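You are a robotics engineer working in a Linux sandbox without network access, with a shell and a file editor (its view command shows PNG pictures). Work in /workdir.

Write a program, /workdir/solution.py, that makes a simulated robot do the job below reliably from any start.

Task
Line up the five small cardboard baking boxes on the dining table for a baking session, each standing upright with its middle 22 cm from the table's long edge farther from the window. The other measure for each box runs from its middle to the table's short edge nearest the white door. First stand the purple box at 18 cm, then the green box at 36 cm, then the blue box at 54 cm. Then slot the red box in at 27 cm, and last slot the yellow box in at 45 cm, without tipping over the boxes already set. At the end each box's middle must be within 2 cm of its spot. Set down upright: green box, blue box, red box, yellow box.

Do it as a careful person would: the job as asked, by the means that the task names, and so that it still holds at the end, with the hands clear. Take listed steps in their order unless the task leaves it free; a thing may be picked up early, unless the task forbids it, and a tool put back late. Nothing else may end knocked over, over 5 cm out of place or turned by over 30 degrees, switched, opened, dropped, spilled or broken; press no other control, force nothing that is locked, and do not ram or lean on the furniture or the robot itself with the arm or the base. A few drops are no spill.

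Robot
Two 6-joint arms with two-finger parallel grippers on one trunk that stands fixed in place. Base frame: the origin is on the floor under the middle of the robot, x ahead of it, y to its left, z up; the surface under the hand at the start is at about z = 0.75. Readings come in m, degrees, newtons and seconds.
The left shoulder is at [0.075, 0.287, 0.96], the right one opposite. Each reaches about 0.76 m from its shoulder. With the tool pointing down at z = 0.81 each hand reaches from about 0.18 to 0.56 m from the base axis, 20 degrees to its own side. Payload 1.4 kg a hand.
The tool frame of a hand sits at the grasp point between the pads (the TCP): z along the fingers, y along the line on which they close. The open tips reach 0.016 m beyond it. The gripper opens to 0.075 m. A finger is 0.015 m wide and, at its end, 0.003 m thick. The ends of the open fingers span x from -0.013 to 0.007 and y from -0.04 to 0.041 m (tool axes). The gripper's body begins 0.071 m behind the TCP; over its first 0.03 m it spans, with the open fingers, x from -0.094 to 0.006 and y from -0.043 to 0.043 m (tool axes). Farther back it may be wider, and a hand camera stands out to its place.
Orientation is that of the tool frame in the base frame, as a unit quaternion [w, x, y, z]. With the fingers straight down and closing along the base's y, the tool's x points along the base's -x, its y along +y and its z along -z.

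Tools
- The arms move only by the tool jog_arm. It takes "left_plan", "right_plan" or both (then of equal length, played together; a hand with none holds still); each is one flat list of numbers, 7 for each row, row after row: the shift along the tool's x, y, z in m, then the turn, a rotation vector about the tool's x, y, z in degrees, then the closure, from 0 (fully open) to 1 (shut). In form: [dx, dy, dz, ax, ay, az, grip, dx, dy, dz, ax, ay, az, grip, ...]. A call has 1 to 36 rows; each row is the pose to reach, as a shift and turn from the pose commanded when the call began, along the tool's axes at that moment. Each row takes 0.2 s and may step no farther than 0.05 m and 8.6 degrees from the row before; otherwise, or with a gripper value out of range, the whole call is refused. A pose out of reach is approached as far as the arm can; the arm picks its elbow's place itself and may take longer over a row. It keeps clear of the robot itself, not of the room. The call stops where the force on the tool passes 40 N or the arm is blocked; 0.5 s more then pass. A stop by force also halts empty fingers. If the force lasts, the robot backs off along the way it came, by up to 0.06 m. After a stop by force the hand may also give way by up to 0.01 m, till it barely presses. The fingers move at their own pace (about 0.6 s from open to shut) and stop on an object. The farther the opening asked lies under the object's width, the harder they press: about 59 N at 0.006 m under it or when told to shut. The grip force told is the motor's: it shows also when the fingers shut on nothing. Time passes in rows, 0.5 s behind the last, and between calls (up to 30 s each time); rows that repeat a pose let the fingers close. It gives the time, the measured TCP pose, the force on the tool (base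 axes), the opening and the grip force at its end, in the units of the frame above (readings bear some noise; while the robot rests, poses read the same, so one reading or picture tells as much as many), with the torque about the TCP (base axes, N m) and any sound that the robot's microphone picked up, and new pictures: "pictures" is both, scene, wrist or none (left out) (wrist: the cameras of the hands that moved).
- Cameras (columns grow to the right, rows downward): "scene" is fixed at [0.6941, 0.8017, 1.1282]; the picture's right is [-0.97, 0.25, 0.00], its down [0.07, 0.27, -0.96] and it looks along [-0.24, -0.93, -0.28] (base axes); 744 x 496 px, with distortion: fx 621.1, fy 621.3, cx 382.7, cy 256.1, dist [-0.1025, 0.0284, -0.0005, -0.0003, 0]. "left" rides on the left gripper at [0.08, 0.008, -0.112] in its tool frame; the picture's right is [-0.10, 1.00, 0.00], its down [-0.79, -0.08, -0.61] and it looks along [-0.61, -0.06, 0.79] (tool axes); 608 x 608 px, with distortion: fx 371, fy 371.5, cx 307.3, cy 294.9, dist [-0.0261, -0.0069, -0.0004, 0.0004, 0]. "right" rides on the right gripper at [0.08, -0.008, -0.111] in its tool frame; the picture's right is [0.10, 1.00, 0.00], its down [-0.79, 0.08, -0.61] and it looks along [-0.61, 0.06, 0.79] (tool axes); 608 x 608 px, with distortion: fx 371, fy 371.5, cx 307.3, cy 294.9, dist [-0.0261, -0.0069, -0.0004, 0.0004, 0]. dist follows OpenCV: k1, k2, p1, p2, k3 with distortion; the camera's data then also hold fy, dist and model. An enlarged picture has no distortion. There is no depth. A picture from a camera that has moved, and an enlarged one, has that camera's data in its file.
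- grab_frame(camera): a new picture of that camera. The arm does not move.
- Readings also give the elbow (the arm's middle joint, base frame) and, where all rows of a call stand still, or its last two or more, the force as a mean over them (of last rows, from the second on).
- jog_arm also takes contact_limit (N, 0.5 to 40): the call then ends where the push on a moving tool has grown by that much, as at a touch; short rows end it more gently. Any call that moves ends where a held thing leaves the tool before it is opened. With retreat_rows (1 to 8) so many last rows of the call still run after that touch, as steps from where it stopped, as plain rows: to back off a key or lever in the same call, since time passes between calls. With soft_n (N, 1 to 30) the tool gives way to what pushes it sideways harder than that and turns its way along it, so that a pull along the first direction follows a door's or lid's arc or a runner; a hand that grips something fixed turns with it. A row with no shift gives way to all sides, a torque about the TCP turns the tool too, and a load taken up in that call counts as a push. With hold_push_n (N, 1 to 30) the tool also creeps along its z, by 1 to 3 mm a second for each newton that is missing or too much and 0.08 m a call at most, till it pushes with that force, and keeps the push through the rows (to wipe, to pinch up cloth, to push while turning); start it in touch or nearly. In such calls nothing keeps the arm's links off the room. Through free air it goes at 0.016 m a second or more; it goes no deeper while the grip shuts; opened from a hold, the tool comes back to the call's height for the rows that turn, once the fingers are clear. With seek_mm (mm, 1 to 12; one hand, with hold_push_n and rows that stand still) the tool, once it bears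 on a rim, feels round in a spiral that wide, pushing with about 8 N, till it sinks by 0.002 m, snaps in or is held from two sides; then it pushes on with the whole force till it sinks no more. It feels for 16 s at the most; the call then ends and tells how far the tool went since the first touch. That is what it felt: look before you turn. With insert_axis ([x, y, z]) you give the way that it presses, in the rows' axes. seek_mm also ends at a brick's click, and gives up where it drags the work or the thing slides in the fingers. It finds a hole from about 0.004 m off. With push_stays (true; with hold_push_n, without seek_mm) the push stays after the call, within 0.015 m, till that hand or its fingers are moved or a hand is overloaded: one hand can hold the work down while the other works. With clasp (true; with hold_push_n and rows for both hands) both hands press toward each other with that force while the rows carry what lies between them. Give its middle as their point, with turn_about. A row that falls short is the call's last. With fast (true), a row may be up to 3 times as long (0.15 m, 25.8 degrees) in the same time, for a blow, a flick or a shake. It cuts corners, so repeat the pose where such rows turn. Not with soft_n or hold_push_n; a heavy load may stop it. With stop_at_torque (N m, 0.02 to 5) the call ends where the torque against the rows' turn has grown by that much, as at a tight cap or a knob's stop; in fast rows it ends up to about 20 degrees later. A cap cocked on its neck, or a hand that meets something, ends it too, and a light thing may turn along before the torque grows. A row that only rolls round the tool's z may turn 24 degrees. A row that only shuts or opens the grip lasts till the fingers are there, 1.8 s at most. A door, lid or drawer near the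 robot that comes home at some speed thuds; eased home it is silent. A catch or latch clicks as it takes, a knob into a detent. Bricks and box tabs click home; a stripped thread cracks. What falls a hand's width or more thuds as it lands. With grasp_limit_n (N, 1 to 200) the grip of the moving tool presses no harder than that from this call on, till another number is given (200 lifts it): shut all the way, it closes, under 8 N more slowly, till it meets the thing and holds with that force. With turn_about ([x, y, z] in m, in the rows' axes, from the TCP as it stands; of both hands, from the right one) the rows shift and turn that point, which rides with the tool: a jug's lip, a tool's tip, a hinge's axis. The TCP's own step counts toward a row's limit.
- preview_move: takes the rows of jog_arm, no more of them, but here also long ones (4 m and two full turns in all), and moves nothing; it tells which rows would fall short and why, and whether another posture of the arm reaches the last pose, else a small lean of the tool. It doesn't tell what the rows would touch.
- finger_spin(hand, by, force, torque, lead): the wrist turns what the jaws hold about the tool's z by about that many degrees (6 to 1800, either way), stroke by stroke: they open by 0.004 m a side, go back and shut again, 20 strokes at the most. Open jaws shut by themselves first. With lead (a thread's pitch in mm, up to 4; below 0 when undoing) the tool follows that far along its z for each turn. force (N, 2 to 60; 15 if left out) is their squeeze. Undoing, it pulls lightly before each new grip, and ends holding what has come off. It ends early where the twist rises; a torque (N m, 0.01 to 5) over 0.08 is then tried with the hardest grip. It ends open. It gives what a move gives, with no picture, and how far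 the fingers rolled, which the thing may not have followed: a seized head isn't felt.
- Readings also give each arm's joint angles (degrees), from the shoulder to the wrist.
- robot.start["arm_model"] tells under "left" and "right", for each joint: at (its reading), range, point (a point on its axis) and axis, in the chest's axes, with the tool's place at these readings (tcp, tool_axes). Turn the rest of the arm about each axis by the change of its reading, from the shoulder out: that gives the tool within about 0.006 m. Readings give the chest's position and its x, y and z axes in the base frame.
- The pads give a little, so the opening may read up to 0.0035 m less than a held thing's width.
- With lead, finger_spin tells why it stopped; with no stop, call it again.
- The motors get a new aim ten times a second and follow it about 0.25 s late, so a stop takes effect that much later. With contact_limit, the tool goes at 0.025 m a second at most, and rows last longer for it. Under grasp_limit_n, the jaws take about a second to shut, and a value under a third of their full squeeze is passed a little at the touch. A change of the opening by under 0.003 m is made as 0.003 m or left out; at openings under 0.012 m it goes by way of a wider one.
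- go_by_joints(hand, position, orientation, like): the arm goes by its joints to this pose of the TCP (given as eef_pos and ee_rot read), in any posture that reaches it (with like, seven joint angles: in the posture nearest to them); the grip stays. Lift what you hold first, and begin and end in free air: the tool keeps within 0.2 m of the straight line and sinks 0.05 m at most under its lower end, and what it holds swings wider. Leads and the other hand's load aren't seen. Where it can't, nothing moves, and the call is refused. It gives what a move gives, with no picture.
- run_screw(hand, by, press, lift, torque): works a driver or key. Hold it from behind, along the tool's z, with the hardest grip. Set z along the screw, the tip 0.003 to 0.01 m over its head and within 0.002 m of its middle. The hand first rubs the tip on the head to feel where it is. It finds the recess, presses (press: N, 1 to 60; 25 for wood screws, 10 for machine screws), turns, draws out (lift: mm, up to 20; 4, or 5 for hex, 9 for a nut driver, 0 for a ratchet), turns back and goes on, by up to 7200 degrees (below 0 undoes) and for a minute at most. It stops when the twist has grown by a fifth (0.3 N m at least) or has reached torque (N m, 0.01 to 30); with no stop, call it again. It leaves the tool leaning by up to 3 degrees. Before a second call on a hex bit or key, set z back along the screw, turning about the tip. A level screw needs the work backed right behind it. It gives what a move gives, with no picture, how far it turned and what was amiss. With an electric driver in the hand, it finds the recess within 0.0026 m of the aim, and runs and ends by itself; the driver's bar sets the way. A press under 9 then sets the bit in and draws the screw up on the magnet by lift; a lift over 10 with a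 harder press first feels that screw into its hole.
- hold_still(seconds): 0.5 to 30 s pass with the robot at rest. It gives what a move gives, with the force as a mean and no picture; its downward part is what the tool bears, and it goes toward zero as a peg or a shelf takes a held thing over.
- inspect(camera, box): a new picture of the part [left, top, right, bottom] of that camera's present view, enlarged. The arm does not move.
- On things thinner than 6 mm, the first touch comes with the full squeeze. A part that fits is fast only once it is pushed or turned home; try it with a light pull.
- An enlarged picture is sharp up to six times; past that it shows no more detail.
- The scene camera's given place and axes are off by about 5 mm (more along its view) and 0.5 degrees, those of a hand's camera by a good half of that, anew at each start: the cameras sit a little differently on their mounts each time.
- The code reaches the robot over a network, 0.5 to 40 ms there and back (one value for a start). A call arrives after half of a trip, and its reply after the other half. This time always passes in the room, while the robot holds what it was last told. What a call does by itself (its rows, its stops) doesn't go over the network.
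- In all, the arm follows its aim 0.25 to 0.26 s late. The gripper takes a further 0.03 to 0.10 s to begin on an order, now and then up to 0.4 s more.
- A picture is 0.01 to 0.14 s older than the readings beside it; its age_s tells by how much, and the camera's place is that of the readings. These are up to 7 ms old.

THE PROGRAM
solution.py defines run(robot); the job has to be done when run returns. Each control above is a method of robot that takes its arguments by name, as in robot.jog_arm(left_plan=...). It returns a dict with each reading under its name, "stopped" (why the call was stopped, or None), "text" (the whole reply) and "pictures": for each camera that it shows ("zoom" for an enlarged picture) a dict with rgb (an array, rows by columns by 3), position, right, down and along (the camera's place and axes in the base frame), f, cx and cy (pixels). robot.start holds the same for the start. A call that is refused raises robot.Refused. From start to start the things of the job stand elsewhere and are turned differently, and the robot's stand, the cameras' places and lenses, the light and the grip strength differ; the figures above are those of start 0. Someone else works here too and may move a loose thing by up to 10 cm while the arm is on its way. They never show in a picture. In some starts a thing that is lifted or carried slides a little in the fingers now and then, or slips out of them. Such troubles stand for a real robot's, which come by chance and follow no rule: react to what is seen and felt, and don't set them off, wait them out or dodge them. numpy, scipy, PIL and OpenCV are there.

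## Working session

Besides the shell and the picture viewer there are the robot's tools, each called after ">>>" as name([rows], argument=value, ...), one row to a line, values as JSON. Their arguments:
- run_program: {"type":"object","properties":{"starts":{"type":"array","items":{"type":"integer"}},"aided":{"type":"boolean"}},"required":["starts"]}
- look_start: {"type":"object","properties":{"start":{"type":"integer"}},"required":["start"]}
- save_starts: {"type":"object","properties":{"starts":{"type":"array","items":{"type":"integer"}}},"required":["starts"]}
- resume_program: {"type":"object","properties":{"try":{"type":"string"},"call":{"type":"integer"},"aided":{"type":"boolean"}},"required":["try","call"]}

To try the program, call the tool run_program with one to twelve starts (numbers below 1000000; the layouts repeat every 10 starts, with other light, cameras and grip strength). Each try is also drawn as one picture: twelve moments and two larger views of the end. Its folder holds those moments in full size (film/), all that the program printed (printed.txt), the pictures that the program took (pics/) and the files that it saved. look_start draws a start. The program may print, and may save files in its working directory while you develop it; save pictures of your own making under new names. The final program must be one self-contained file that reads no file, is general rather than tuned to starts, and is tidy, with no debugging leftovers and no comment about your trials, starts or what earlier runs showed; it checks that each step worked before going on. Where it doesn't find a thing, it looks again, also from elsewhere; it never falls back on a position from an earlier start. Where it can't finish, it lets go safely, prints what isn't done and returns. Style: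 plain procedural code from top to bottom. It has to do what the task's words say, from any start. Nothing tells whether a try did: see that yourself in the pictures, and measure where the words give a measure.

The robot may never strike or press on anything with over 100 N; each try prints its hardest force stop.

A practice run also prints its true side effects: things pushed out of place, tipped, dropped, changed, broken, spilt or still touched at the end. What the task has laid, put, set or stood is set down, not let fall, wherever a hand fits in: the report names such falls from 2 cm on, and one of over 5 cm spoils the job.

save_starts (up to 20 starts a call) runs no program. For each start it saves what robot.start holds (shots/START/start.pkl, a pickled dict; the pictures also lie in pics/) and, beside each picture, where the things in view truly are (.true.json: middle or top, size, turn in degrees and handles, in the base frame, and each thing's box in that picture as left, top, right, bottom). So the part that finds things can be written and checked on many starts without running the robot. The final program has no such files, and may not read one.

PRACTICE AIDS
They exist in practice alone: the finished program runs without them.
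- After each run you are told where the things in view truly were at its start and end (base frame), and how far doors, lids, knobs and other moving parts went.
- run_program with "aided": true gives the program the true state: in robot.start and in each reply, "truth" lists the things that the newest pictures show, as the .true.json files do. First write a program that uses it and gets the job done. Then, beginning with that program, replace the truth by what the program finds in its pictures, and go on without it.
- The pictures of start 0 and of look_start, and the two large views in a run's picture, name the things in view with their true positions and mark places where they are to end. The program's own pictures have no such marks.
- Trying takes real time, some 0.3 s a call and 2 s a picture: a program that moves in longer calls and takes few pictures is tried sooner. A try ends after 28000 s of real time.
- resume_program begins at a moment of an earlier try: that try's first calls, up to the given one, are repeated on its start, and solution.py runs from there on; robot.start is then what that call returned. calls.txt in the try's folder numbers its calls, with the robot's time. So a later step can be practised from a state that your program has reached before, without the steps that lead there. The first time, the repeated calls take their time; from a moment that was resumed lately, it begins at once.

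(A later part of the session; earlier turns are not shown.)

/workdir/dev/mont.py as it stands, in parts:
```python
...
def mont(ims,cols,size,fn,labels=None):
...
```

>>> run_program(starts=[1,2,3,4,5,6,7,8,9,10], aided=true)

```text
start 1: the program ran to its end; ended at 18 s after 7 calls; force stops 0; side effects: none; picture: runs/003_start1/film.png
truly, at the start (base frame, m): sultanas box middle [0.673, 0.094, 0.815], turned 180.0 degrees; dining table top [0.595, -0.225, 0.75], turned 90.0 degrees; ground almonds box middle [0.543, -0.069, 0.815], turned 180.0 degrees; marzipan box middle [0.512, -0.204, 0.815], turned -180.0 degrees; cake cases box middle [0.667, 0.277, 0.815], turned 180.0 degrees; strawberry jelly box middle [0.662, 0.16, 0.815], turned 180.0 degrees
truly, at the end (base frame, m): sultanas box middle [0.673, 0.094, 0.815], turned 180.0 degrees; dining table top [0.595, -0.225, 0.75], turned 90.0 degrees; ground almonds box middle [0.543, -0.069, 0.815], turned 180.0 degrees; marzipan box middle [0.512, -0.204, 0.815], turned -180.0 degrees; cake cases box middle [0.667, 0.277, 0.815], turned 180.0 degrees; strawberry jelly box middle [0.662, 0.16, 0.815], turned 180.0 degrees; green breakfast mug middle [0.62, -0.411, 0.796], turned 90.0 degrees; yellow napkin middle [0.4, -0.551, 0.751], its own corners [[0.554, -0.675, 0.751], [0.524, -0.397, 0.75], [0.246, -0.427, 0.75], [0.275, -0.702, 0.75]], 100% lying open
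A left t 2.0 err mm [ 0.9 -0.2 -3. ] deg [-0.   0.8 -0.1] F [2.1, 0.9, -0.9] w 0.075 0.0 q [27.6, -14.2, 0.0, 89.8, 81.3, 97.8, 17.9] None real 3.9
A right t 2.0 err mm [ 0.2  2.2 -2.6] deg [0.3 0.5 0.2] F [-2.9, 0.7, -6.0] w 0.075 0.0 q [28.1, -14.5, 0.0, 90.0, 81.0, 97.8, 18.4] None real 3.9
B left t 4.1 err mm [-1.3  0.2  0.1] deg [ 0.3 -0.   0.3] F [-4.4, -1.7, -3.9] w 0.075 0.0 q [0.0, -0.4, 0.0, 85.3, 86.2, 78.1, -53.8] None real 3.9
B right t 4.1 err mm [-0.3 -0.1 -1.1] deg [-0.1 -0.2 -0.4] F [-3.1, 1.0, -3.5] w 0.075 0.1 q [10.5, 0.0, 0.0, 85.3, 83.7, 79.7, -43.2] None real 3.9
C left t 8.3 err mm [ 0.  11.8 -0.1] deg [-0.5 -0.9 -6. ] F [0.2, 1.7, -0.7] w 0.075 0.1 q [29.3, 9.5, 0.0, 79.5, 87.6, 97.7, 73.1] None real 5.7
C right t 8.3 err mm [ 1.4 -1.  -3.4] deg [-0.3  0.5  0.3] F [-2.8, 0.7, -6.4] w 0.075 0.1 q [-6.2, -10.7, 0.0, 82.4, 87.0, 72.2, -38.2] None real 5.7
D left t 10.9 err mm [ 2.  10.6 -7. ] deg [ 0.2  0.2 -5.3] F [-0.1, 0.1, -1.9] w 0.075 0.0 q [32.3, -1.4, 0.0, 67.6, 82.1, 105.2, 22.5] None real 5.1
D right t 10.9 err mm [0.4 0.3 0.1] deg [ 0.4 -0.2  0.2] F [0.8, -0.9, -1.2] w 0.075 0.1 q [35.3, 1.5, 0.0, 62.4, 85.9, 109.1, 30.1] None real 5.1
E left t 14.1 err mm [ 12.2 -22.3   5.2] deg [ 0.1 -0.6 -5.8] F [-12.2, 0.8, -2.4] w 0.068 0.1 q [4.4, 41.1, 0.0, 64.7, 33.5, 89.1, -1.2] None real 4.7
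E right t 14.1 err mm [-1.1  2.1  4.3] deg [ 0.4 -0.1  0.3] F [2.0, 1.3, 2.2] w 0.068 0.1 q [34.3, 22.2, 0.0, 96.4, 21.5, 113.2, 25.7] None real 4.7
F left t 15.6 err mm [  4.9 -19.4  -3.3] deg [-0.  -0.1 -6. ] F [10.4, -2.8, 2.3] w 0.068 0.0 q [17.9, 39.4, 0.0, 72.4, 23.7, 98.5, 8.5] None real 3.1
F right t 15.6 err mm [-0.1  0.6 -6.9] deg [-0.3  0.5 -0.1] F [3.9, 1.7, 0.0] w 0.068 0.0 q [15.0, 16.2, 0.0, 99.2, 36.0, 97.7, 13.1] None real 3.2
G left t 17.8 err mm [ 8.1  2.3 -0.1] deg [-0.5 -1.2 -6. ] F [5.3, -0.9, 0.4] w 0.041 0.1 q [28.8, -3.8, 0.0, 126.5, 18.3, 104.4, 17.8] None real 3.5
G right t 17.8 err mm [ 2.   1.2 -2.2] deg [-0.1  0.1  0.3] F [4.8, 1.5, 1.1] w 0.041 0.0 q [26.2, 11.3, 0.0, 103.7, 46.9, 98.5, 24.5] None real 3.5

start 2: the program ran to its end; ended at 17 s after 7 calls; force stops 0; side effects: none; picture: runs/003_start2/film.png
truly, at the start (base frame, m): sultanas box middle [0.613, -0.05, 0.815], turned 180.0 degrees; dining table top [0.495, -0.275, 0.75], turned 90.0 degrees; ground almonds box middle [0.446, -0.131, 0.815], turned 180.0 degrees; marzipan box middle [0.465, -0.307, 0.815], turned -180.0 degrees; cake cases box middle [0.524, 0.107, 0.815], turned 180.0 degrees; strawberry jelly box middle [0.517, 0.044, 0.815], turned 180.0 degrees; green breakfast mug middle [0.52, -0.461, 0.796], turned 90.0 degrees
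truly, at the end (base frame, m): sultanas box middle [0.613, -0.05, 0.815], turned 180.0 degrees; dining table top [0.495, -0.275, 0.75], turned 90.0 degrees; ground almonds box middle [0.446, -0.131, 0.815], turned 180.0 degrees; marzipan box middle [0.465, -0.307, 0.815], turned -180.0 degrees; cake cases box middle [0.524, 0.107, 0.815], turned 180.0 degrees; strawberry jelly box middle [0.517, 0.044, 0.815], turned 180.0 degrees; green breakfast mug middle [0.52, -0.461, 0.796], turned 90.0 degrees; blue breakfast bowl middle [0.75, 0.2, 0.782], turned 90.0 degrees; dessert spoon middle [0.75, 0.05, 0.755], turned 90.0 degrees; used glass middle [0.78, -0.129, 0.805], turned 90.0 degrees; orange marmalade jar middle [0.78, -0.22, 0.802], turned 90.0 degrees; apple middle [0.72, -0.411, 0.787], turned 85.0 degrees
truly, parts that move: black pepper lid turns from 0 (shut) to 115 (open) degrees: -0 at the start, -0 to -0 on the way, -0 at the end
A left t 1.7 err mm [ 1.3 -4.8  1.4] deg [-0.7  0.2 -0. ] F [1.2, -1.9, 3.0] w 0.075 0.0 q [28.6, -14.0, 0.0, 88.8, 81.4, 98.0, 19.0] None real 4.1
A right t 1.7 err mm [-0.7  1.4 -3. ] deg [-0.2  0.7  0.3] F [1.7, -1.0, 1.6] w 0.075 0.0 q [28.3, -14.4, 0.0, 90.0, 81.4, 98.2, 18.4] None real 4.1
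B left t 3.9 err mm [-1.4 -1.8 -0.4] deg [ 0.2 -0.1  0. ] F [-4.8, -1.1, -3.8] w 0.075 0.1 q [0.4, -0.5, 0.0, 85.6, 86.0, 78.0, -53.6] None real 3.6
B right t 3.9 err mm [-0.8  1.2 -0.6] deg [-0.1 -0.2 -0.3] F [-3.2, 0.0, -4.5] w 0.075 0.1 q [10.7, 0.0, 0.0, 85.3, 83.7, 79.8, -43.1] None real 3.6
C left t 8.1 err mm [-0.2 11.6 -0.4] deg [-0.7 -1.  -6.1] F [-3.3, 1.8, -2.8] w 0.075 0.0 q [29.2, 9.3, 0.0, 79.7, 87.4, 97.5, 73.1] None real 6.1
C right t 8.1 err mm [-0.1  0.2 -2.8] deg [-0.3  0.4  0.5] F [1.9, 0.8, 1.3] w 0.075 0.1 q [-5.9, -10.9, 0.0, 82.4, 87.1, 72.3, -38.0] None real 6.1
D left t 10.7 err mm [ 0.4 12.3 -7.4] deg [ 0.3  0.3 -5.4] F [-1.1, 1.7, -4.7] w 0.075 0.0 q [32.1, -1.9, 0.0, 68.2, 82.0, 105.0, 22.3] None real 4.6
D right t 10.7 err mm [0.2 0.3 2.4] deg [ 0.2 -0.2  0.1] F [-2.0, -3.2, -5.0] w 0.075 0.1 q [35.4, 2.1, 0.0, 61.1, 86.8, 109.3, 30.2] None real 4.6
E left t 13.3 err mm [-2.2 -4.6  7.6] deg [-0.6 -1.  -5.7] F [-0.5, -0.3, 1.9] w 0.068 0.1 q [29.4, 16.0, 0.0, 101.8, 23.5, 104.9, 18.6] None real 4.1
E right t 13.3 err mm [1.6 3.4 6.6] deg [ 0.7 -0.3 -0.1] F [3.1, 4.4, 2.5] w 0.068 0.1 q [34.9, -1.6, 0.0, 124.3, 17.4, 113.6, 26.6] None real 4.1
F left t 15.1 err mm [-7.2 -1.9  3.2] deg [-0.4 -0.6 -6.2] F [-1.8, 2.4, 0.9] w 0.068 0.2 q [38.8, 18.6, 0.0, 101.9, 18.7, 112.3, 24.3] None real 3.6
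F right t 15.1 err mm [-1.   3.9  0.5] deg [-0.2 -0.4 -0.4] F [-4.6, 0.8, -2.2] w 0.068 0.0 q [-0.4, 2.1, 0.0, 114.4, 33.2, 90.2, -0.1] None real 3.6
G left t 16.8 err mm [5.5 3.3 0.3] deg [-0.  -1.2 -5.6] F [3.9, -3.0, 1.4] w 0.0409 0.1 q [29.1, -4.2, 0.0, 126.7, 18.8, 105.2, 18.1] None real 3.2
G right t 16.8 err mm [ 0.8 -1.5  3. ] deg [ 0.3 -0.3  0.2] F [-4.2, -3.0, -2.0] w 0.0409 0.1 q [25.9, 10.2, 0.0, 104.0, 47.3, 98.4, 24.4] None real 3.2

start 3: the program ran to its end; ended at 17 s after 7 calls; force stops 0; side effects: none; picture: runs/003_start3/film.png
truly, at the start (base frame, m): sultanas box middle [0.513, -0.04, 0.815], turned 180.0 degrees; dining table top [0.545, -0.325, 0.75], turned 90.0 degrees; ground almonds box middle [0.479, -0.274, 0.815], turned 180.0 degrees; marzipan box middle [0.457, -0.36, 0.815], turned -180.0 degrees; cake cases box middle [0.534, 0.167, 0.815], turned 180.0 degrees; strawberry jelly box middle [0.622, 0.045, 0.815], turned 180.0 degrees; green breakfast mug middle [0.57, -0.511, 0.796], turned 90.0 degrees
truly, at the end (base frame, m): sultanas box middle [0.513, -0.04, 0.815], turned 180.0 degrees; ground almonds box middle [0.479, -0.274, 0.815], turned 180.0 degrees; marzipan box middle [0.457, -0.36, 0.815], turned -180.0 degrees; cake cases box middle [0.534, 0.167, 0.815], turned 180.0 degrees; strawberry jelly box middle [0.622, 0.045, 0.815], turned 180.0 degrees; green breakfast mug middle [0.57, -0.511, 0.796], turned 90.0 degrees; blue breakfast bowl middle [0.8, 0.15, 0.782], turned 90.0 degrees
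A left t 2.0 err mm [ 0.1 -2.7 -3.7] deg [-0.1  0.6  0.3] F [-1.2, 0.0, -3.3] w 0.0749 0.1 q [28.4, -14.2, 0.0, 90.0, 81.2, 98.2, 19.0] None real 3.9
A right t 2.0 err mm [ 0.6  0.3 -4. ] deg [-0.1  0.8 -0. ] F [0.6, -0.5, -2.9] w 0.0749 0.1 q [27.8, -14.2, 0.0, 90.1, 81.2, 98.0, 18.2] None real 3.9
B left t 4.1 err mm [-0.9  0.2 -1. ] deg [ 0.3 -0.1  0.4] F [-5.0, -1.5, -5.4] w 0.0749 0.1 q [0.1, -0.4, 0.0, 85.6, 85.9, 78.2, -53.6] None real 3.9
B right t 4.1 err mm [-0.6 -0.3 -0.9] deg [-0.3 -0.2 -0.4] F [-3.1, -0.1, -4.4] w 0.0749 0.0 q [10.6, 0.0, 0.0, 85.3, 83.7, 80.0, -43.1] None real 3.9
C left t 8.3 err mm [ 0.7 11.1 -0.3] deg [-0.6 -1.1 -5.8] F [-0.6, 1.1, -1.9] w 0.0749 0.1 q [29.3, 9.6, 0.0, 79.4, 87.6, 97.7, 73.4] None real 5.1
C right t 8.3 err mm [ 1.3 -0.3 -3.5] deg [-0.3  0.8  0.3] F [-0.1, 0.7, -3.5] w 0.0749 0.1 q [-6.0, -10.4, 0.0, 82.1, 87.3, 72.3, -37.9] None real 5.1
D left t 10.9 err mm [ 3.1 11.2 -6.1] deg [ 0.4  0.1 -5.4] F [1.9, -2.9, 3.1] w 0.0749 0.2 q [32.1, -1.3, 0.0, 67.3, 82.1, 105.1, 22.1] None real 4.8
D right t 10.9 err mm [-0.6  0.8 -1.8] deg [ 0.3 -0.2  0.1] F [-2.3, -4.3, -6.2] w 0.0749 0.3 q [35.6, 1.2, 0.0, 63.3, 85.5, 109.3, 30.3] None real 4.8
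E left t 13.4 err mm [ 5.9 -6.3  7.5] deg [-0.3 -1.3 -5.8] F [-1.8, 0.4, 2.3] w 0.0681 0.0 q [20.4, 13.9, 0.0, 104.8, 20.9, 99.4, 11.2] None real 4.2
E right t 13.4 err mm [1.9 0.2 5. ] deg [ 0.1 -0.4 -0.2] F [2.6, 0.9, 2.4] w 0.0681 0.0 q [5.4, -6.6, 0.0, 130.5, 10.9, 93.9, 4.1] None real 4.2
F left t 15.0 err mm [ -6.3 -13.2   6.7] deg [-0.9 -1.2 -6.3] F [-8.9, 5.7, -2.3] w 0.0681 0.1 q [32.0, 38.2, 0.0, 72.4, 25.9, 107.8, 18.9] None real 3.3
F right t 15.0 err mm [-0.5  1.1  0.5] deg [-0.  -0.4 -0.4] F [-4.5, 1.3, -1.9] w 0.0681 0.0 q [-10.9, 1.7, 0.0, 114.8, 33.6, 84.7, -9.2] None real 3.4
G left t 17.2 err mm [ 7.9  2.2 -0.1] deg [-0.2 -0.9 -5.8] F [1.8, -2.7, 2.2] w 0.0411 0.0 q [28.9, -3.5, 0.0, 126.1, 18.8, 104.8, 18.0] None real 3.3
G right t 17.2 err mm [-1.8 -3.4 -0.1] deg [ 0.5 -0.1  0.3] F [-4.0, -2.2, -0.4] w 0.0411 0.0 q [25.6, 9.6, 0.0, 105.4, 46.4, 98.1, 24.1] None real 3.3

start 4: the program ran to its end; ended at 17 s after 7 calls; force stops 0; side effects: none; picture: runs/003_start4/film.png
truly, at the start (base frame, m): sultanas box middle [0.502, 0.047, 0.815], turned -180.0 degrees; dining table top [0.545, -0.225, 0.75], turned 90.0 degrees; ground almonds box middle [0.505, -0.167, 0.815], turned -180.0 degrees; marzipan box middle [0.414, -0.224, 0.815], turned -180.0 degrees; cake cases box middle [0.55, 0.214, 0.815], turned -180.0 degrees; strawberry jelly box middle [0.628, 0.136, 0.815], turned -180.0 degrees; green breakfast mug middle [0.57, -0.411, 0.796], turned 90.0 degrees
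truly, at the end (base frame, m): sultanas box middle [0.502, 0.047, 0.815], turned -180.0 degrees; dining table top [0.545, -0.225, 0.75], turned 90.0 degrees; ground almonds box middle [0.505, -0.167, 0.815], turned -180.0 degrees; marzipan box middle [0.414, -0.224, 0.815], turned -180.0 degrees; cake cases box middle [0.55, 0.214, 0.815], turned -180.0 degrees; strawberry jelly box middle [0.628, 0.136, 0.815], turned -180.0 degrees; green breakfast mug middle [0.57, -0.411, 0.796], turned 90.0 degrees; yellow napkin middle [0.35, -0.551, 0.751], its own corners [[0.504, -0.675, 0.751], [0.474, -0.397, 0.75], [0.196, -0.427, 0.75], [0.226, -0.701, 0.75]], 100% lying open; dessert spoon middle [0.8, 0.1, 0.755], turned 90.0 degrees
A left t 1.8 err mm [ 1.1 -0.6 -2.7] deg [-0.1  0.6  0.3] F [0.0, 3.0, -4.7] w 0.075 0.0 q [27.7, -14.3, 0.0, 89.9, 81.2, 97.9, 18.4] None real 4.4
A right t 1.8 err mm [ 0.2  1.5 -2.4] deg [ 0.1  0.6 -0.1] F [-0.8, -1.8, -4.9] w 0.075 0.0 q [28.1, -14.2, 0.0, 89.7, 81.4, 98.1, 18.6] None real 4.4
B left t 3.9 err mm [-0.5  0.   0.1] deg [ 0.5 -0.1  0.2] F [-5.4, 0.1, -6.7] w 0.075 0.1 q [0.2, -0.4, 0.0, 85.3, 86.0, 78.3, -53.8] None real 3.8
B right t 3.9 err mm [-1.3 -0.6 -1. ] deg [-0.2 -0.4 -0.3] F [-5.4, -0.5, -4.4] w 0.075 0.1 q [10.5, -0.4, 0.0, 85.7, 83.5, 79.8, -43.3] None real 3.8
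C left t 7.9 err mm [-0.2 14.2  1.1] deg [-0.7 -0.8 -8.3] F [0.5, 0.7, -0.2] w 0.075 0.1 q [28.8, 9.4, 0.0, 79.4, 87.5, 97.2, 70.4] None real 5.3
C right t 7.9 err mm [ 2.6  2.5 -6.3] deg [-1.   1.1  1.3] F [1.2, 1.7, 1.0] w 0.075 0.2 q [-4.8, -10.2, 0.0, 82.6, 86.9, 73.0, -38.0] None real 5.3
D left t 10.5 err mm [ 2.8 12.3 -4.7] deg [ 0.5  0.3 -7.8] F [0.6, -1.2, -0.1] w 0.075 0.1 q [31.4, -1.3, 0.0, 66.9, 82.3, 103.6, 19.6] None real 4.9
D right t 10.5 err mm [-0.5  2.7 -5.2] deg [-0.4  0.4  1.4] F [0.1, -2.4, -2.4] w 0.075 0.1 q [35.8, 1.5, 0.0, 63.7, 85.3, 109.1, 29.3] None real 4.9
E left t 13.0 err mm [ 14.1 -13.1   8.3] deg [-0.4 -1.2 -7.6] F [1.8, -0.8, 3.5] w 0.068 0.0 q [13.2, 16.1, 0.0, 101.9, 20.9, 93.4, 4.4] None real 4.6
E right t 13.0 err mm [-1.9  4.9 -0.4] deg [-0.3 -0.   0.6] F [0.9, 0.6, 2.6] w 0.068 0.1 q [24.5, 5.6, 0.0, 118.9, 13.2, 106.8, 17.2] None real 4.6
F left t 14.5 err mm [  1.8 -20.4   6.3] deg [-0.4 -1.  -8.2] F [-5.9, 3.4, -1.5] w 0.068 0.0 q [21.8, 31.8, 0.0, 83.1, 19.8, 99.5, 9.9] None real 3.0
F right t 14.5 err mm [ 1.1  3.3 -3.6] deg [-0.5  0.2  0.7] F [0.3, 1.3, -1.2] w 0.068 0.0 q [16.8, -5.1, 0.0, 122.0, 34.4, 98.3, 13.8] None real 3.0
G left t 16.6 err mm [10.1  4.9  0.3] deg [-0.4 -1.  -8.2] F [2.9, -1.9, 0.4] w 0.041 0.1 q [27.6, -3.9, 0.0, 126.5, 17.9, 102.4, 15.1] None real 3.3
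G right t 16.6 err mm [-3.7  1.5 -5.5] deg [-0.5  0.5  1.1] F [-5.0, -4.6, -1.6] w 0.041 0.1 q [26.8, 10.8, 0.0, 105.0, 46.7, 98.8, 24.3] None real 3.3

start 5: the program ran to its end; ended at 18 s after 7 calls; force stops 0; side effects: none; picture: runs/003_start5/film.png
truly, at the start (base frame, m): sultanas box middle [0.587, -0.066, 0.815], turned 180.0 degrees; dining table top [0.595, -0.275, 0.75], turned 90.0 degrees; ground almonds box middle [0.698, -0.105, 0.815], turned 180.0 degrees; marzipan box middle [0.524, -0.249, 0.815], turned -180.0 degrees; cake cases box middle [0.552, 0.173, 0.815], turned 180.0 degrees; strawberry jelly box middle [0.638, 0.099, 0.815], turned 180.0 degrees; green breakfast mug middle [0.62, -0.461, 0.796], turned 90.0 degrees
truly, at the end (base frame, m): sultanas box middle [0.587, -0.066, 0.815], turned 180.0 degrees; dining table top [0.595, -0.275, 0.75], turned 90.0 degrees; ground almonds box middle [0.698, -0.105, 0.815], turned 180.0 degrees; marzipan box middle [0.524, -0.249, 0.815], turned -180.0 degrees; cake cases box middle [0.552, 0.173, 0.815], turned 180.0 degrees; strawberry jelly box middle [0.638, 0.099, 0.815], turned 180.0 degrees; green breakfast mug middle [0.62, -0.461, 0.796], turned 90.0 degrees
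A left t 2.0 err mm [ 0.3 -1.  -2.1] deg [-0.1  0.5  0.1] F [-2.9, -1.1, -5.3] w 0.0749 0.1 q [28.0, -14.4, 0.0, 89.8, 81.4, 98.1, 18.5] None real 4.0
A right t 2.0 err mm [ 1.2  0.7 -3.7] deg [0.2 0.5 0. ] F [-0.4, -0.9, -3.7] w 0.0749 0.1 q [27.7, -14.6, 0.0, 90.4, 80.7, 97.8, 18.1] None real 4.0
B left t 4.2 err mm [-0.2 -0.3  0.3] deg [ 0.2 -0.4 -0.1] F [0.7, -1.8, 0.8] w 0.0749 0.0 q [0.1, -0.5, 0.0, 85.5, 85.9, 78.0, -54.0] None real 3.6
B right t 4.2 err mm [-1.4 -0.2 -0.5] deg [-0.2 -0.4 -0.3] F [-4.8, 0.5, -4.5] w 0.0749 0.2 q [10.6, -0.4, 0.0, 85.6, 83.6, 79.8, -43.2] None real 3.6
C left t 8.1 err mm [ 0.2 15.4  1.6] deg [-0.5 -1.1 -8. ] F [0.4, 1.4, 0.5] w 0.0749 0.1 q [28.7, 9.1, 0.0, 79.6, 87.4, 97.5, 70.5] None real 5.2
C right t 8.1 err mm [ 3.5  2.1 -7.2] deg [-1.   1.1  1.3] F [0.0, 1.5, -2.2] w 0.0749 0.1 q [-4.9, -10.1, 0.0, 82.7, 86.7, 73.0, -38.2] None real 5.2
D left t 10.7 err mm [ 3.  12.7 -3.6] deg [ 0.5 -0.1 -7.8] F [-0.9, -0.6, -1.6] w 0.0749 0.0 q [31.5, -1.6, 0.0, 67.2, 81.8, 103.8, 19.5] None real 4.5
D right t 10.7 err mm [-0.2  3.5 -3.9] deg [-0.4  0.4  1.3] F [1.4, -1.4, -1.9] w 0.0749 0.1 q [35.9, 1.8, 0.0, 63.0, 85.7, 109.1, 29.5] None real 4.5
E left t 14.0 err mm [  4.5 -11.6   3. ] deg [-0.2 -0.5 -7.6] F [-8.4, 2.6, -0.1] w 0.0678 0.0 q [19.1, 17.8, 0.0, 100.5, 21.8, 97.4, 8.8] None real 4.6
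E right t 14.0 err mm [-5.9  7.3 -5.9] deg [-0.5  0.4  1.2] F [-15.4, -7.1, -2.8] w 0.0678 0.0 q [22.4, 52.5, 0.0, 49.5, 35.6, 105.1, 15.2] None real 4.6
F left t 16.2 err mm [ -3.3 -20.8   8.1] deg [-0.4 -1.1 -8.4] F [-8.3, 3.9, -2.6] w 0.0678 0.1 q [25.8, 36.3, 0.0, 75.4, 23.4, 102.3, 12.5] None real 3.5
F right t 16.2 err mm [ 1.3  5.3 -7.5] deg [-0.5  0.2  0.9] F [7.9, 1.4, 1.6] w 0.0678 0.0 q [8.6, 17.0, 0.0, 98.5, 35.1, 94.3, 6.4] None real 3.5
G left t 18.1 err mm [ 7.8  4.  -0.2] deg [-0.1 -0.8 -8.1] F [3.5, -1.1, -0.1] w 0.041 0.0 q [28.1, -4.0, 0.0, 126.7, 18.2, 102.9, 15.5] None real 3.3
G right t 18.1 err mm [ 0.5  3.8 -8.1] deg [-0.5  0.3  1.5] F [4.1, 0.9, 1.1] w 0.041 0.1 q [26.8, 11.8, 0.0, 104.5, 46.0, 98.7, 23.9] None real 3.3

start 6: the program ran to its end; ended at 16 s after 7 calls; force stops 0; side effects: none; picture: runs/003_start6/film.png
truly, at the start (base frame, m): sultanas box middle [0.518, -0.081, 0.815], turned -180.0 degrees; ground almonds box middle [0.51, -0.186, 0.815], turned -180.0 degrees; marzipan box middle [0.435, -0.251, 0.815], turned -180.0 degrees; cake cases box middle [0.554, 0.235, 0.815], turned -180.0 degrees; strawberry jelly box middle [0.497, 0.061, 0.815], turned -180.0 degrees
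truly, at the end (base frame, m): sultanas box middle [0.518, -0.081, 0.815], turned -180.0 degrees; ground almonds box middle [0.51, -0.186, 0.815], turned -180.0 degrees; marzipan box middle [0.435, -0.251, 0.815], turned -180.0 degrees; cake cases box middle [0.554, 0.235, 0.815], turned -180.0 degrees; strawberry jelly box middle [0.497, 0.061, 0.815], turned -180.0 degrees; green breakfast mug middle [0.57, -0.461, 0.796], turned 90.0 degrees; blue breakfast bowl middle [0.8, 0.2, 0.782], turned 90.0 degrees; dessert spoon middle [0.8, 0.05, 0.755], turned 90.0 degrees
A left t 1.6 err mm [-0.3 -3.1 -1.7] deg [-0.   0.7 -0.1] F [-1.4, -0.9, -6.0] w 0.0749 0.0 q [28.4, -14.1, 0.0, 89.4, 81.6, 98.0, 18.7] None real 3.9
A right t 1.6 err mm [-1.7  1.1  1.2] deg [0.3 0.4 0.1] F [1.0, 1.8, 2.3] w 0.0749 0.0 q [28.2, -14.5, 0.0, 89.1, 81.9, 98.0, 18.6] None real 3.9
B left t 3.8 err mm [-0.7 -1.1  0.2] deg [ 0.3 -0.2  0. ] F [-2.8, -1.4, -4.8] w 0.0749 0.0 q [0.4, -0.5, 0.0, 85.4, 86.0, 78.2, -53.7] None real 3.8
B right t 3.8 err mm [ 1.2 -0.3 -0.7] deg [-0.1 -0.1 -0.2] F [0.8, -0.4, 0.3] w 0.0749 0.0 q [10.4, 0.4, 0.0, 84.9, 83.8, 79.6, -43.4] None real 3.8
C left t 7.8 err mm [ 0.  15.4  1. ] deg [-0.5 -0.8 -8.5] F [1.5, -1.9, 1.4] w 0.0749 0.0 q [28.8, 9.3, 0.0, 79.5, 87.5, 97.5, 70.2] None real 4.9
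C right t 7.8 err mm [ 3.2  3.4 -7.1] deg [-1.   1.1  1.7] F [0.9, -0.3, -1.4] w 0.0749 0.0 q [-4.5, -10.1, 0.0, 82.6, 86.9, 73.0, -38.2] None real 4.9
D left t 10.3 err mm [ 3.5 13.7 -4.3] deg [ 0.4 -0.  -8.2] F [1.9, -2.5, 1.6] w 0.0749 0.0 q [31.1, -1.7, 0.0, 67.4, 81.6, 103.3, 18.9] None real 4.5
D right t 10.3 err mm [-0.7  3.6 -5.9] deg [-0.4  0.6  1.3] F [-1.9, -3.7, -6.3] w 0.0749 0.1 q [35.9, 1.6, 0.0, 63.7, 85.4, 109.0, 29.5] None real 4.5
E left t 12.9 err mm [ 16.9 -16.1  10.6] deg [-0.1 -1.2 -8. ] F [-1.2, -0.6, 3.0] w 0.0678 0.0 q [10.4, 16.6, 0.0, 100.7, 21.4, 91.6, 1.8] None real 4.0
E right t 12.9 err mm [-0.7  5.3 -2.8] deg [-0.3 -0.   1. ] F [3.2, 2.1, 1.6] w 0.0678 0.1 q [21.0, 5.2, 0.0, 120.0, 11.6, 104.1, 14.3] None real 4.0
F left t 14.8 err mm [-8.4 -3.2  4.3] deg [-0.3 -0.9 -8.6] F [-3.3, 3.6, -1.8] w 0.0678 0.1 q [38.6, 12.5, 0.0, 110.0, 15.6, 110.8, 22.0] None real 3.2
F right t 14.8 err mm [-1.5  3.3 -9.5] deg [-0.5  1.3  0.6] F [2.9, 1.7, -1.8] w 0.0678 0.0 q [10.6, -1.6, 0.0, 119.8, 33.5, 95.2, 8.5] None real 3.2
G left t 16.3 err mm [8.3 2.6 1.1] deg [-0.  -1.2 -8.3] F [2.2, -3.1, -2.8] w 0.041 0.1 q [28.3, -4.0, 0.0, 126.5, 18.1, 103.0, 15.4] None real 2.6
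G right t 16.3 err mm [-3.   2.1 -4.1] deg [-0.3  0.3  1.5] F [-6.6, -3.3, -2.0] w 0.041 0.1 q [26.7, 10.7, 0.0, 104.9, 46.6, 98.5, 23.9] None real 2.6

start 7: the program ran to its end; ended at 18 s after 7 calls; force stops 0; side effects: none; picture: runs/003_start7/film.png
truly, at the start (base frame, m): sultanas box middle [0.579, 0.086, 0.815], turned -180.0 degrees; dining table top [0.545, -0.225, 0.75], turned 90.0 degrees; ground almonds box middle [0.528, -0.102, 0.815], turned -180.0 degrees; marzipan box middle [0.634, -0.219, 0.815], turned -180.0 degrees; cake cases box middle [0.58, 0.323, 0.815], turned -180.0 degrees; strawberry jelly box middle [0.579, 0.148, 0.815], turned -180.0 degrees; green breakfast mug middle [0.57, -0.411, 0.796], turned 90.0 degrees
truly, at the end (base frame, m): sultanas box middle [0.579, 0.086, 0.815], turned -180.0 degrees; dining table top [0.545, -0.225, 0.75], turned 90.0 degrees; ground almonds box middle [0.528, -0.102, 0.815], turned -180.0 degrees; marzipan box middle [0.634, -0.219, 0.815], turned -180.0 degrees; cake cases box middle [0.58, 0.323, 0.815], turned -180.0 degrees; strawberry jelly box middle [0.579, 0.148, 0.815], turned -180.0 degrees; green breakfast mug middle [0.57, -0.411, 0.796], turned 90.0 degrees; yellow napkin middle [0.35, -0.551, 0.751], its own corners [[0.504, -0.675, 0.751], [0.474, -0.397, 0.75], [0.196, -0.427, 0.75], [0.226, -0.701, 0.75]], 100% lying open; dessert spoon middle [0.8, 0.1, 0.755], turned 90.0 degrees
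truly, parts that move: black pepper lid turns from 0 (shut) to 115 (open) degrees: -0 at the start, -0 to -0 on the way, -0 at the end
A left t 2.0 err mm [ 2.   1.4 -0.5] deg [-0.1  0.6 -0. ] F [-1.6, 2.0, -4.5] w 0.0749 0.0 q [27.2, -14.2, 0.0, 89.3, 81.5, 97.7, 17.6] None real 3.7
A right t 2.0 err mm [ 1.3  0.8 -2.6] deg [0.1 0.6 0.1] F [-1.6, 1.7, -3.0] w 0.0749 0.1 q [27.8, -14.2, 0.0, 89.8, 81.2, 97.8, 18.1] None real 3.7
B left t 4.2 err mm [-0.8  0.  -2.1] deg [ 0.3 -0.   0. ] F [-6.0, -2.6, -4.6] w 0.0749 0.0 q [0.1, -0.5, 0.0, 86.0, 85.7, 78.1, -54.0] None real 4.0
B right t 4.2 err mm [-1.9 -0.8 -0.4] deg [-0.1 -0.2 -0.6] F [-4.6, 0.6, -4.3] w 0.0749 0.1 q [10.4, -0.4, 0.0, 85.6, 83.7, 79.8, -43.1] None real 4.0
C left t 8.4 err mm [-0.5 11.9 -1.2] deg [-0.6 -0.7 -5.9] F [-3.2, 2.8, -3.0] w 0.0749 0.0 q [29.1, 9.5, 0.0, 79.7, 87.6, 97.4, 73.1] None real 5.5
C right t 8.4 err mm [ 0.6 -0.1 -3.8] deg [-0.4  0.7  0.3] F [-0.4, 1.4, -2.2] w 0.0749 0.1 q [-5.8, -10.7, 0.0, 82.5, 87.1, 72.5, -37.7] None real 5.5
D left t 11.0 err mm [ 2.5 10.1 -5.6] deg [ 0.2  0.1 -5.7] F [2.8, -2.8, 4.8] w 0.0749 0.2 q [32.2, -1.2, 0.0, 67.1, 82.2, 104.9, 22.1] None real 4.6
D right t 11.0 err mm [-1.1  0.1 -1.1] deg [0.5 0.1 0.4] F [-2.3, -2.9, -6.0] w 0.0749 0.0 q [35.3, 1.2, 0.0, 63.1, 85.8, 108.9, 30.0] None real 4.6
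E left t 13.9 err mm [ 14.9 -13.2  -2.9] deg [-0.1  0.2 -5.4] F [-7.3, -0.4, -1.0] w 0.0678 0.0 q [-2.4, 22.0, 0.0, 95.8, 22.6, 84.9, -5.9] None real 4.3
E right t 13.9 err mm [-1.6  1.7  5.7] deg [ 1.  -0.  -0.2] F [-0.5, 0.6, 1.9] w 0.0678 0.0 q [31.3, 15.4, 0.0, 105.4, 18.4, 111.1, 23.9] None real 4.3
F left t 15.7 err mm [ 1.3 -7.6  4.6] deg [-0.3 -0.4 -6.2] F [-1.5, 1.3, -0.3] w 0.0678 0.1 q [21.6, 20.6, 0.0, 99.7, 15.4, 100.8, 11.1] None real 3.8
F right t 15.7 err mm [ 0.8 -1.9  5.4] deg [ 0.  -0.5 -0.6] F [-0.7, -0.1, 0.5] w 0.0678 0.1 q [9.4, 43.5, 0.0, 55.4, 51.1, 95.1, 8.6] None real 3.8
G left t 17.9 err mm [6.5 1.9 0.4] deg [-0.3 -1.2 -6.2] F [5.5, -1.8, 0.3] w 0.041 0.1 q [29.0, -4.1, 0.0, 126.6, 18.5, 104.6, 17.7] None real 3.5
G right t 17.9 err mm [ 2.5  3.1 -1.2] deg [ 0.3 -0.   0.1] F [5.4, 1.8, 1.5] w 0.041 0.1 q [26.3, 11.3, 0.0, 103.5, 46.9, 98.4, 25.0] None real 3.5

start 8: the program ran to its end; ended at 18 s after 7 calls; force stops 0; side effects: none; picture: runs/003_start8/film.png
truly, at the start (base frame, m): sultanas box middle [0.539, -0.051, 0.815], turned -180.0 degrees; ground almonds box middle [0.652, -0.093, 0.815], turned -180.0 degrees; marzipan box middle [0.568, -0.299, 0.815], turned -180.0 degrees; cake cases box middle [0.631, 0.282, 0.815], turned -180.0 degrees; strawberry jelly box middle [0.629, 0.137, 0.815], turned -180.0 degrees
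truly, at the end (base frame, m): sultanas box middle [0.539, -0.051, 0.815], turned -180.0 degrees; dining table top [0.595, -0.275, 0.75], turned 90.0 degrees; ground almonds box middle [0.652, -0.093, 0.815], turned -180.0 degrees; marzipan box middle [0.568, -0.299, 0.815], turned -180.0 degrees; cake cases box middle [0.631, 0.282, 0.815], turned -180.0 degrees; strawberry jelly box middle [0.629, 0.137, 0.815], turned -180.0 degrees; green breakfast mug middle [0.62, -0.461, 0.796], turned 90.0 degrees
truly, parts that move: black pepper lid turns from 0 (shut) to 115 (open) degrees: -0 at the start, -0 to -0 on the way, -0 at the end
A left t 1.9 err mm [-1.1 -1.9 -2.8] deg [0.  0.5 0. ] F [2.3, -1.0, 1.3] w 0.075 0.1 q [28.5, -14.5, 0.0, 90.1, 81.3, 98.3, 18.8] None real 3.6
A right t 1.9 err mm [ 0.6  3.2 -2.6] deg [ 0.2  0.4 -0.1] F [2.5, 2.5, 3.6] w 0.075 0.1 q [28.4, -14.3, 0.0, 89.9, 81.1, 98.1, 18.8] None real 3.6
B left t 4.0 err mm [ 0. -1. -1.] deg [0.3 0.1 0.1] F [-4.0, -1.3, -5.4] w 0.075 0.1 q [0.3, -0.1, 0.0, 85.3, 86.1, 78.1, -53.7] None real 3.6
B right t 4.0 err mm [-0.5 -0.6 -1.2] deg [-0.2 -0.1 -0.1] F [-6.0, -0.8, -4.0] w 0.075 0.2 q [10.5, -0.1, 0.0, 85.5, 83.6, 79.8, -43.5] None real 3.6
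C left t 8.2 err mm [-0.1 11.4 -0.8] deg [-0.7 -1.  -5.9] F [-2.0, 1.8, -0.6] w 0.075 0.1 q [29.3, 9.4, 0.0, 79.8, 87.4, 97.5, 73.2] None real 5.3
C right t 8.2 err mm [ 0.4 -0.6 -2.4] deg [-0.3  0.2  0.2] F [1.5, 1.6, -0.2] w 0.075 0.1 q [-6.1, -10.9, 0.0, 82.3, 87.1, 72.3, -37.9] None real 5.3
D left t 10.8 err mm [ 1.9 10.2 -5. ] deg [ 0.3  0.1 -5.6] F [-1.5, -0.8, -3.6] w 0.075 0.0 q [32.3, -1.2, 0.0, 67.0, 82.5, 105.1, 22.4] None real 4.7
D right t 10.8 err mm [-1.1  0.   0.2] deg [0.3 0.1 0.2] F [-0.1, -2.0, -2.2] w 0.075 0.0 q [35.4, 1.5, 0.0, 62.3, 86.3, 109.0, 30.1] None real 4.7
E left t 13.9 err mm [ 12.  -16.8   2. ] deg [-0.3 -0.1 -5.6] F [-8.7, 0.6, -1.0] w 0.068 0.2 q [3.4, 32.4, 0.0, 79.5, 28.1, 88.4, -1.5] None real 4.4
E right t 13.9 err mm [-3.7 -1.   0.4] deg [ 0.   0.4 -0.4] F [-7.8, -3.6, -2.7] w 0.068 0.0 q [24.8, 40.8, 0.0, 68.6, 28.8, 107.4, 18.5] None real 4.4
F left t 16.1 err mm [ -0.7 -14.    1.1] deg [ 0.1 -0.3 -6. ] F [-7.5, 3.3, -1.1] w 0.068 0.0 q [21.6, 32.0, 0.0, 83.6, 20.3, 101.1, 11.0] None real 3.9
F right t 16.1 err mm [ 2.4  0.3 -5.6] deg [-0.1  0.1 -0.4] F [6.8, 1.0, 1.2] w 0.068 0.2 q [0.3, 25.6, 0.0, 86.1, 38.4, 90.5, 0.5] None real 3.9
G left t 18.1 err mm [7.1 1.2 0. ] deg [-0.5 -1.4 -6. ] F [4.9, -1.2, 0.8] w 0.041 0.1 q [29.0, -4.0, 0.0, 126.7, 18.1, 104.6, 17.9] None real 4.3
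G right t 18.1 err mm [ 2.6  1.3 -3.8] deg [0.1 0.1 0.5] F [6.4, 2.0, 0.7] w 0.041 0.1 q [26.1, 11.5, 0.0, 103.9, 46.6, 98.4, 24.4] None real 4.3

start 9: the program ran to its end; ended at 18 s after 7 calls; force stops 0; side effects: none; picture: runs/003_start9/film.png
truly, at the start (base frame, m): sultanas box middle [0.526, -0.053, 0.815], turned 180.0 degrees; dining table top [0.545, -0.275, 0.75], turned 90.0 degrees; ground almonds box middle [0.592, -0.147, 0.815], turned 180.0 degrees; marzipan box middle [0.563, -0.36, 0.815], turned -180.0 degrees; cake cases box middle [0.665, 0.196, 0.815], turned 180.0 degrees; strawberry jelly box middle [0.609, 0.054, 0.815], turned 180.0 degrees
truly, at the end (base frame, m): sultanas box middle [0.526, -0.053, 0.815], turned 180.0 degrees; dining table top [0.545, -0.275, 0.75], turned 90.0 degrees; ground almonds box middle [0.592, -0.147, 0.815], turned 180.0 degrees; marzipan box middle [0.563, -0.36, 0.815], turned -180.0 degrees; cake cases box middle [0.665, 0.196, 0.815], turned 180.0 degrees; strawberry jelly box middle [0.609, 0.054, 0.815], turned 180.0 degrees; green breakfast mug middle [0.57, -0.461, 0.796], turned 90.0 degrees; blue breakfast bowl middle [0.8, 0.2, 0.782], turned 90.0 degrees; dessert spoon middle [0.8, 0.05, 0.755], turned 90.0 degrees
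truly, parts that move: black pepper lid turns from 0 (shut) to 115 (open) degrees: -0 at the start, -0 to -0 on the way, -0 at the end
A left t 1.8 err mm [-1.  -1.5 -2.3] deg [-0.1  0.6 -0.1] F [-1.2, 1.1, -3.5] w 0.075 0.1 q [28.2, -14.5, 0.0, 89.9, 81.4, 98.0, 18.4] None real 4.3
A right t 1.8 err mm [ 2.3  2.1 -3.2] deg [ 0.4  0.6 -0.1] F [-0.8, -0.6, -3.3] w 0.075 0.0 q [27.7, -14.1, 0.0, 89.9, 80.9, 97.6, 18.4] None real 4.3
B left t 3.9 err mm [-0.6 -0.5 -1.1] deg [ 0.3 -0.3  0.2] F [-3.0, -1.5, -2.9] w 0.075 0.0 q [0.2, -0.6, 0.0, 85.8, 85.7, 78.1, -53.8] None real 3.7
B right t 3.9 err mm [ 0.  -0.6  0.2] deg [-0.2 -0.3 -0.3] F [-0.9, 2.0, -0.7] w 0.075 0.1 q [10.5, 0.0, 0.0, 85.0, 83.8, 79.8, -43.3] None real 3.7
C left t 8.1 err mm [-1.7 10.8 -1.2] deg [-0.5 -0.6 -6. ] F [-1.0, 0.7, -0.7] w 0.075 0.1 q [29.5, 9.5, 0.0, 79.8, 87.6, 97.5, 73.4] None real 5.5
C right t 8.1 err mm [ 1.2 -1.  -4.4] deg [-0.8  0.4  0.3] F [-0.4, 1.4, -2.0] w 0.075 0.0 q [-5.9, -10.8, 0.0, 82.7, 86.8, 72.7, -38.0] None real 5.5
D left t 10.6 err mm [ 0.9 10.6 -5.8] deg [ 0.2  0.2 -5.5] F [0.6, -1.5, 0.3] w 0.075 0.1 q [32.3, -1.5, 0.0, 67.3, 82.4, 105.0, 22.4] None real 4.9
D right t 10.6 err mm [-0.3 -0.6 -0.9] deg [ 0.2 -0.2  0.4] F [-1.8, -2.7, -6.0] w 0.075 0.0 q [35.3, 1.2, 0.0, 63.0, 85.7, 109.1, 29.8] None real 4.9
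E left t 13.7 err mm [  3.7 -21.6   5.2] deg [-0.3 -0.5 -5.5] F [-6.3, 0.8, 0.1] w 0.068 0.0 q [13.7, 41.9, 0.0, 63.3, 34.5, 95.1, 6.4] None real 5.1
E right t 13.7 err mm [-1.3  0.5  5.4] deg [ 0.  -0.2  0. ] F [-0.2, 0.2, 1.4] w 0.068 0.1 q [21.6, 23.0, 0.0, 95.7, 18.1, 105.1, 15.5] None real 5.1
F left t 15.9 err mm [ -7.2 -13.2  -5.3] deg [ 0.   0.1 -6.1] F [3.6, -2.5, -0.7] w 0.068 0.0 q [32.0, 35.9, 0.0, 78.0, 24.3, 108.0, 19.0] None real 4.5
F right t 15.9 err mm [-1.2 -0.8  3.4] deg [-0.4 -0.4 -0.1] F [-4.7, 1.4, -1.7] w 0.068 0.1 q [-8.2, 24.0, 0.0, 86.6, 39.2, 86.3, -7.3] None real 4.5
G left t 18.2 err mm [ 6.2  2.5 -1.8] deg [-0.2 -0.9 -5.6] F [4.7, -2.9, 1.0] w 0.041 0.1 q [29.1, -3.7, 0.0, 126.6, 18.6, 105.1, 18.4] None real 4.2
G right t 18.2 err mm [ 0.3  1.9 -1.9] deg [ 0.2 -0.   0.2] F [-1.3, -1.8, -1.6] w 0.041 0.2 q [26.4, 10.9, 0.0, 104.3, 46.7, 98.5, 24.9] None real 4.2

start 10: the program ran to its end; ended at 18 s after 7 calls; force stops 0; side effects: none; picture: runs/003_start10/film.png
truly, at the start (base frame, m): sultanas box middle [0.504, -0.1, 0.815], turned 180.0 degrees; dining table top [0.595, -0.325, 0.75], turned 90.0 degrees; ground almonds box middle [0.586, -0.177, 0.815], turned 180.0 degrees; marzipan box middle [0.7, -0.232, 0.815], turned -180.0 degrees; cake cases box middle [0.591, 0.189, 0.815], turned 180.0 degrees; strawberry jelly box middle [0.604, 0.077, 0.815], turned 180.0 degrees
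truly, at the end (base frame, m): sultanas box middle [0.504, -0.1, 0.815], turned 180.0 degrees; dining table top [0.595, -0.325, 0.75], turned 90.0 degrees; ground almonds box middle [0.586, -0.177, 0.815], turned 180.0 degrees; marzipan box middle [0.7, -0.232, 0.815], turned -180.0 degrees; cake cases box middle [0.591, 0.189, 0.815], turned 180.0 degrees; strawberry jelly box middle [0.604, 0.077, 0.815], turned 180.0 degrees
A left t 2.0 err mm [ 0.8 -2.7 -2.8] deg [-0.1  0.3 -0. ] F [-0.3, -0.8, 1.0] w 0.075 0.0 q [28.4, -14.3, 0.0, 90.0, 81.0, 98.3, 18.7] None real 3.9
A right t 2.0 err mm [ 0.9  1.5 -3.2] deg [ 0.1  0.8 -0.3] F [-1.8, -0.4, -4.3] w 0.075 0.1 q [28.0, -14.0, 0.0, 89.7, 81.4, 98.0, 18.7] None real 3.9
B left t 4.1 err mm [-1.2  0.1 -0.6] deg [ 0.1 -0.3  0.2] F [-2.7, -1.0, -2.5] w 0.075 0.0 q [0.0, -0.7, 0.0, 85.8, 85.8, 77.9, -54.0] None real 3.6
B right t 4.1 err mm [-1.2 -0.3  0.5] deg [-0.3 -0.4 -0.3] F [-4.8, 0.9, -4.0] w 0.075 0.1 q [10.6, -0.2, 0.0, 85.2, 83.8, 79.9, -43.3] None real 3.6
C left t 8.3 err mm [ 0.  12.8 -1.1] deg [-0.4 -0.6 -6. ] F [-2.7, 2.9, -3.0] w 0.075 0.1 q [29.1, 9.6, 0.0, 79.6, 87.7, 97.5, 72.9] None real 5.5
C right t 8.3 err mm [ 1.2 -0.3 -3.5] deg [-0.5  0.4  0.2] F [-1.1, 0.1, -4.8] w 0.075 0.0 q [-5.8, -10.7, 0.0, 82.4, 86.9, 72.5, -37.8] None real 5.5
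D left t 10.9 err mm [ 2.9  9.6 -6.1] deg [ 0.5  0.3 -5.6] F [-2.2, -0.8, -4.7] w 0.075 0.2 q [32.3, -0.9, 0.0, 66.9, 82.5, 105.1, 22.2] None real 4.7
D right t 10.9 err mm [-0.9 -0.3 -0.3] deg [ 0.2 -0.2  0.4] F [-1.2, -3.7, -2.5] w 0.075 0.1 q [35.3, 1.1, 0.0, 63.0, 85.7, 109.1, 29.8] None real 4.7
E left t 13.7 err mm [  5.9 -12.9   3.9] deg [-0.1 -0.8 -5.8] F [-2.5, 0.1, 0.6] w 0.068 0.1 q [15.8, 24.8, 0.0, 90.7, 24.1, 96.6, 7.7] None real 4.6
E right t 13.7 err mm [0.3 0.9 6.9] deg [ 0.4 -0.5 -0.6] F [0.0, -0.1, 3.4] w 0.068 0.1 q [17.9, 19.7, 0.0, 100.2, 16.1, 102.7, 13.3] None real 4.6
F left t 15.3 err mm [ -5.3 -11.3   4.6] deg [-0.5 -0.7 -6. ] F [-6.6, 5.2, -0.3] w 0.068 0.0 q [29.5, 31.1, 0.0, 83.9, 21.6, 106.2, 17.1] None real 3.1
F right t 15.3 err mm [-14.7   8.    4.5] deg [-0.1 -3.1 -0.3] F [-5.1, -0.6, -0.7] w 0.068 0.2 q [8.3, 64.4, 0.0, 17.3, 65.5, 94.7, 7.1] None real 3.1
G left t 17.9 err mm [7.4 2.3 0.2] deg [-0.1 -1.  -5.9] F [3.4, -1.9, 1.6] w 0.041 0.0 q [29.0, -3.7, 0.0, 126.3, 18.7, 105.0, 17.9] None real 4.0
G right t 17.9 err mm [-14.5   8.  -11.6] deg [ 0.3 -2.1  0.3] F [4.8, 1.7, 1.5] w 0.041 0.2 q [29.0, 7.6, 0.0, 110.6, 42.0, 100.2, 26.9] None real 4.0
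```

```bash
cd /workdir/dev; python3 -c "
import pickle; from mont import *
L=dict(pickle.load(open('../runs/003_start4/log.pkl','rb')))
print([l for l in L['C']['text'].split('\n') if not l.startswith(('left_','right_','chest'))], L['C'].keys())
ims=[];lb=[]
for s in (2,5):
  L=pickle.load(open(f'../runs/003_start{s}/log.pkl','rb'))
  for t,r in L[1:5]:
    for c in ('right','left'):
        if c in r['pictures']: ims.append(r['pictures'][c]['rgb']); lb.append(str(s)+t+c)
mont(ims,4,(380,380),'m1.png',lb)
"
```

```text
['time: 7.9', 'left hand out of reach, approached as far as the arm can: row 17 (row 17: joint 4 at its end (1 is at the shoulder); short by 0.004 m and 2.0 degrees)', "left joints allow a turn about the tool's z of: [10.0, -40.0]", "right joints allow a turn about the tool's z of: [170.0, -80.0]"] dict_keys(['stopped', 'text', 'time', 'left_eef_pos', 'left_ee_rot', 'left_contact_force', 'left_moment', 'left_grip_width', 'left_grip_force', 'left_joint angles', 'left_elbow', 'left hand out of reach, approached as far as the arm can', 'right_eef_pos', 'right_ee_rot', 'right_contact_force', 'right_moment', 'right_grip_width', 'right_grip_force', 'right_joint angles', 'right_elbow', "left joints allow a turn about the tool's z of", "right joints allow a turn about the tool's z of", 'chest position', 'chest axes', 'truth', 'pictures', 'cmd'])
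```

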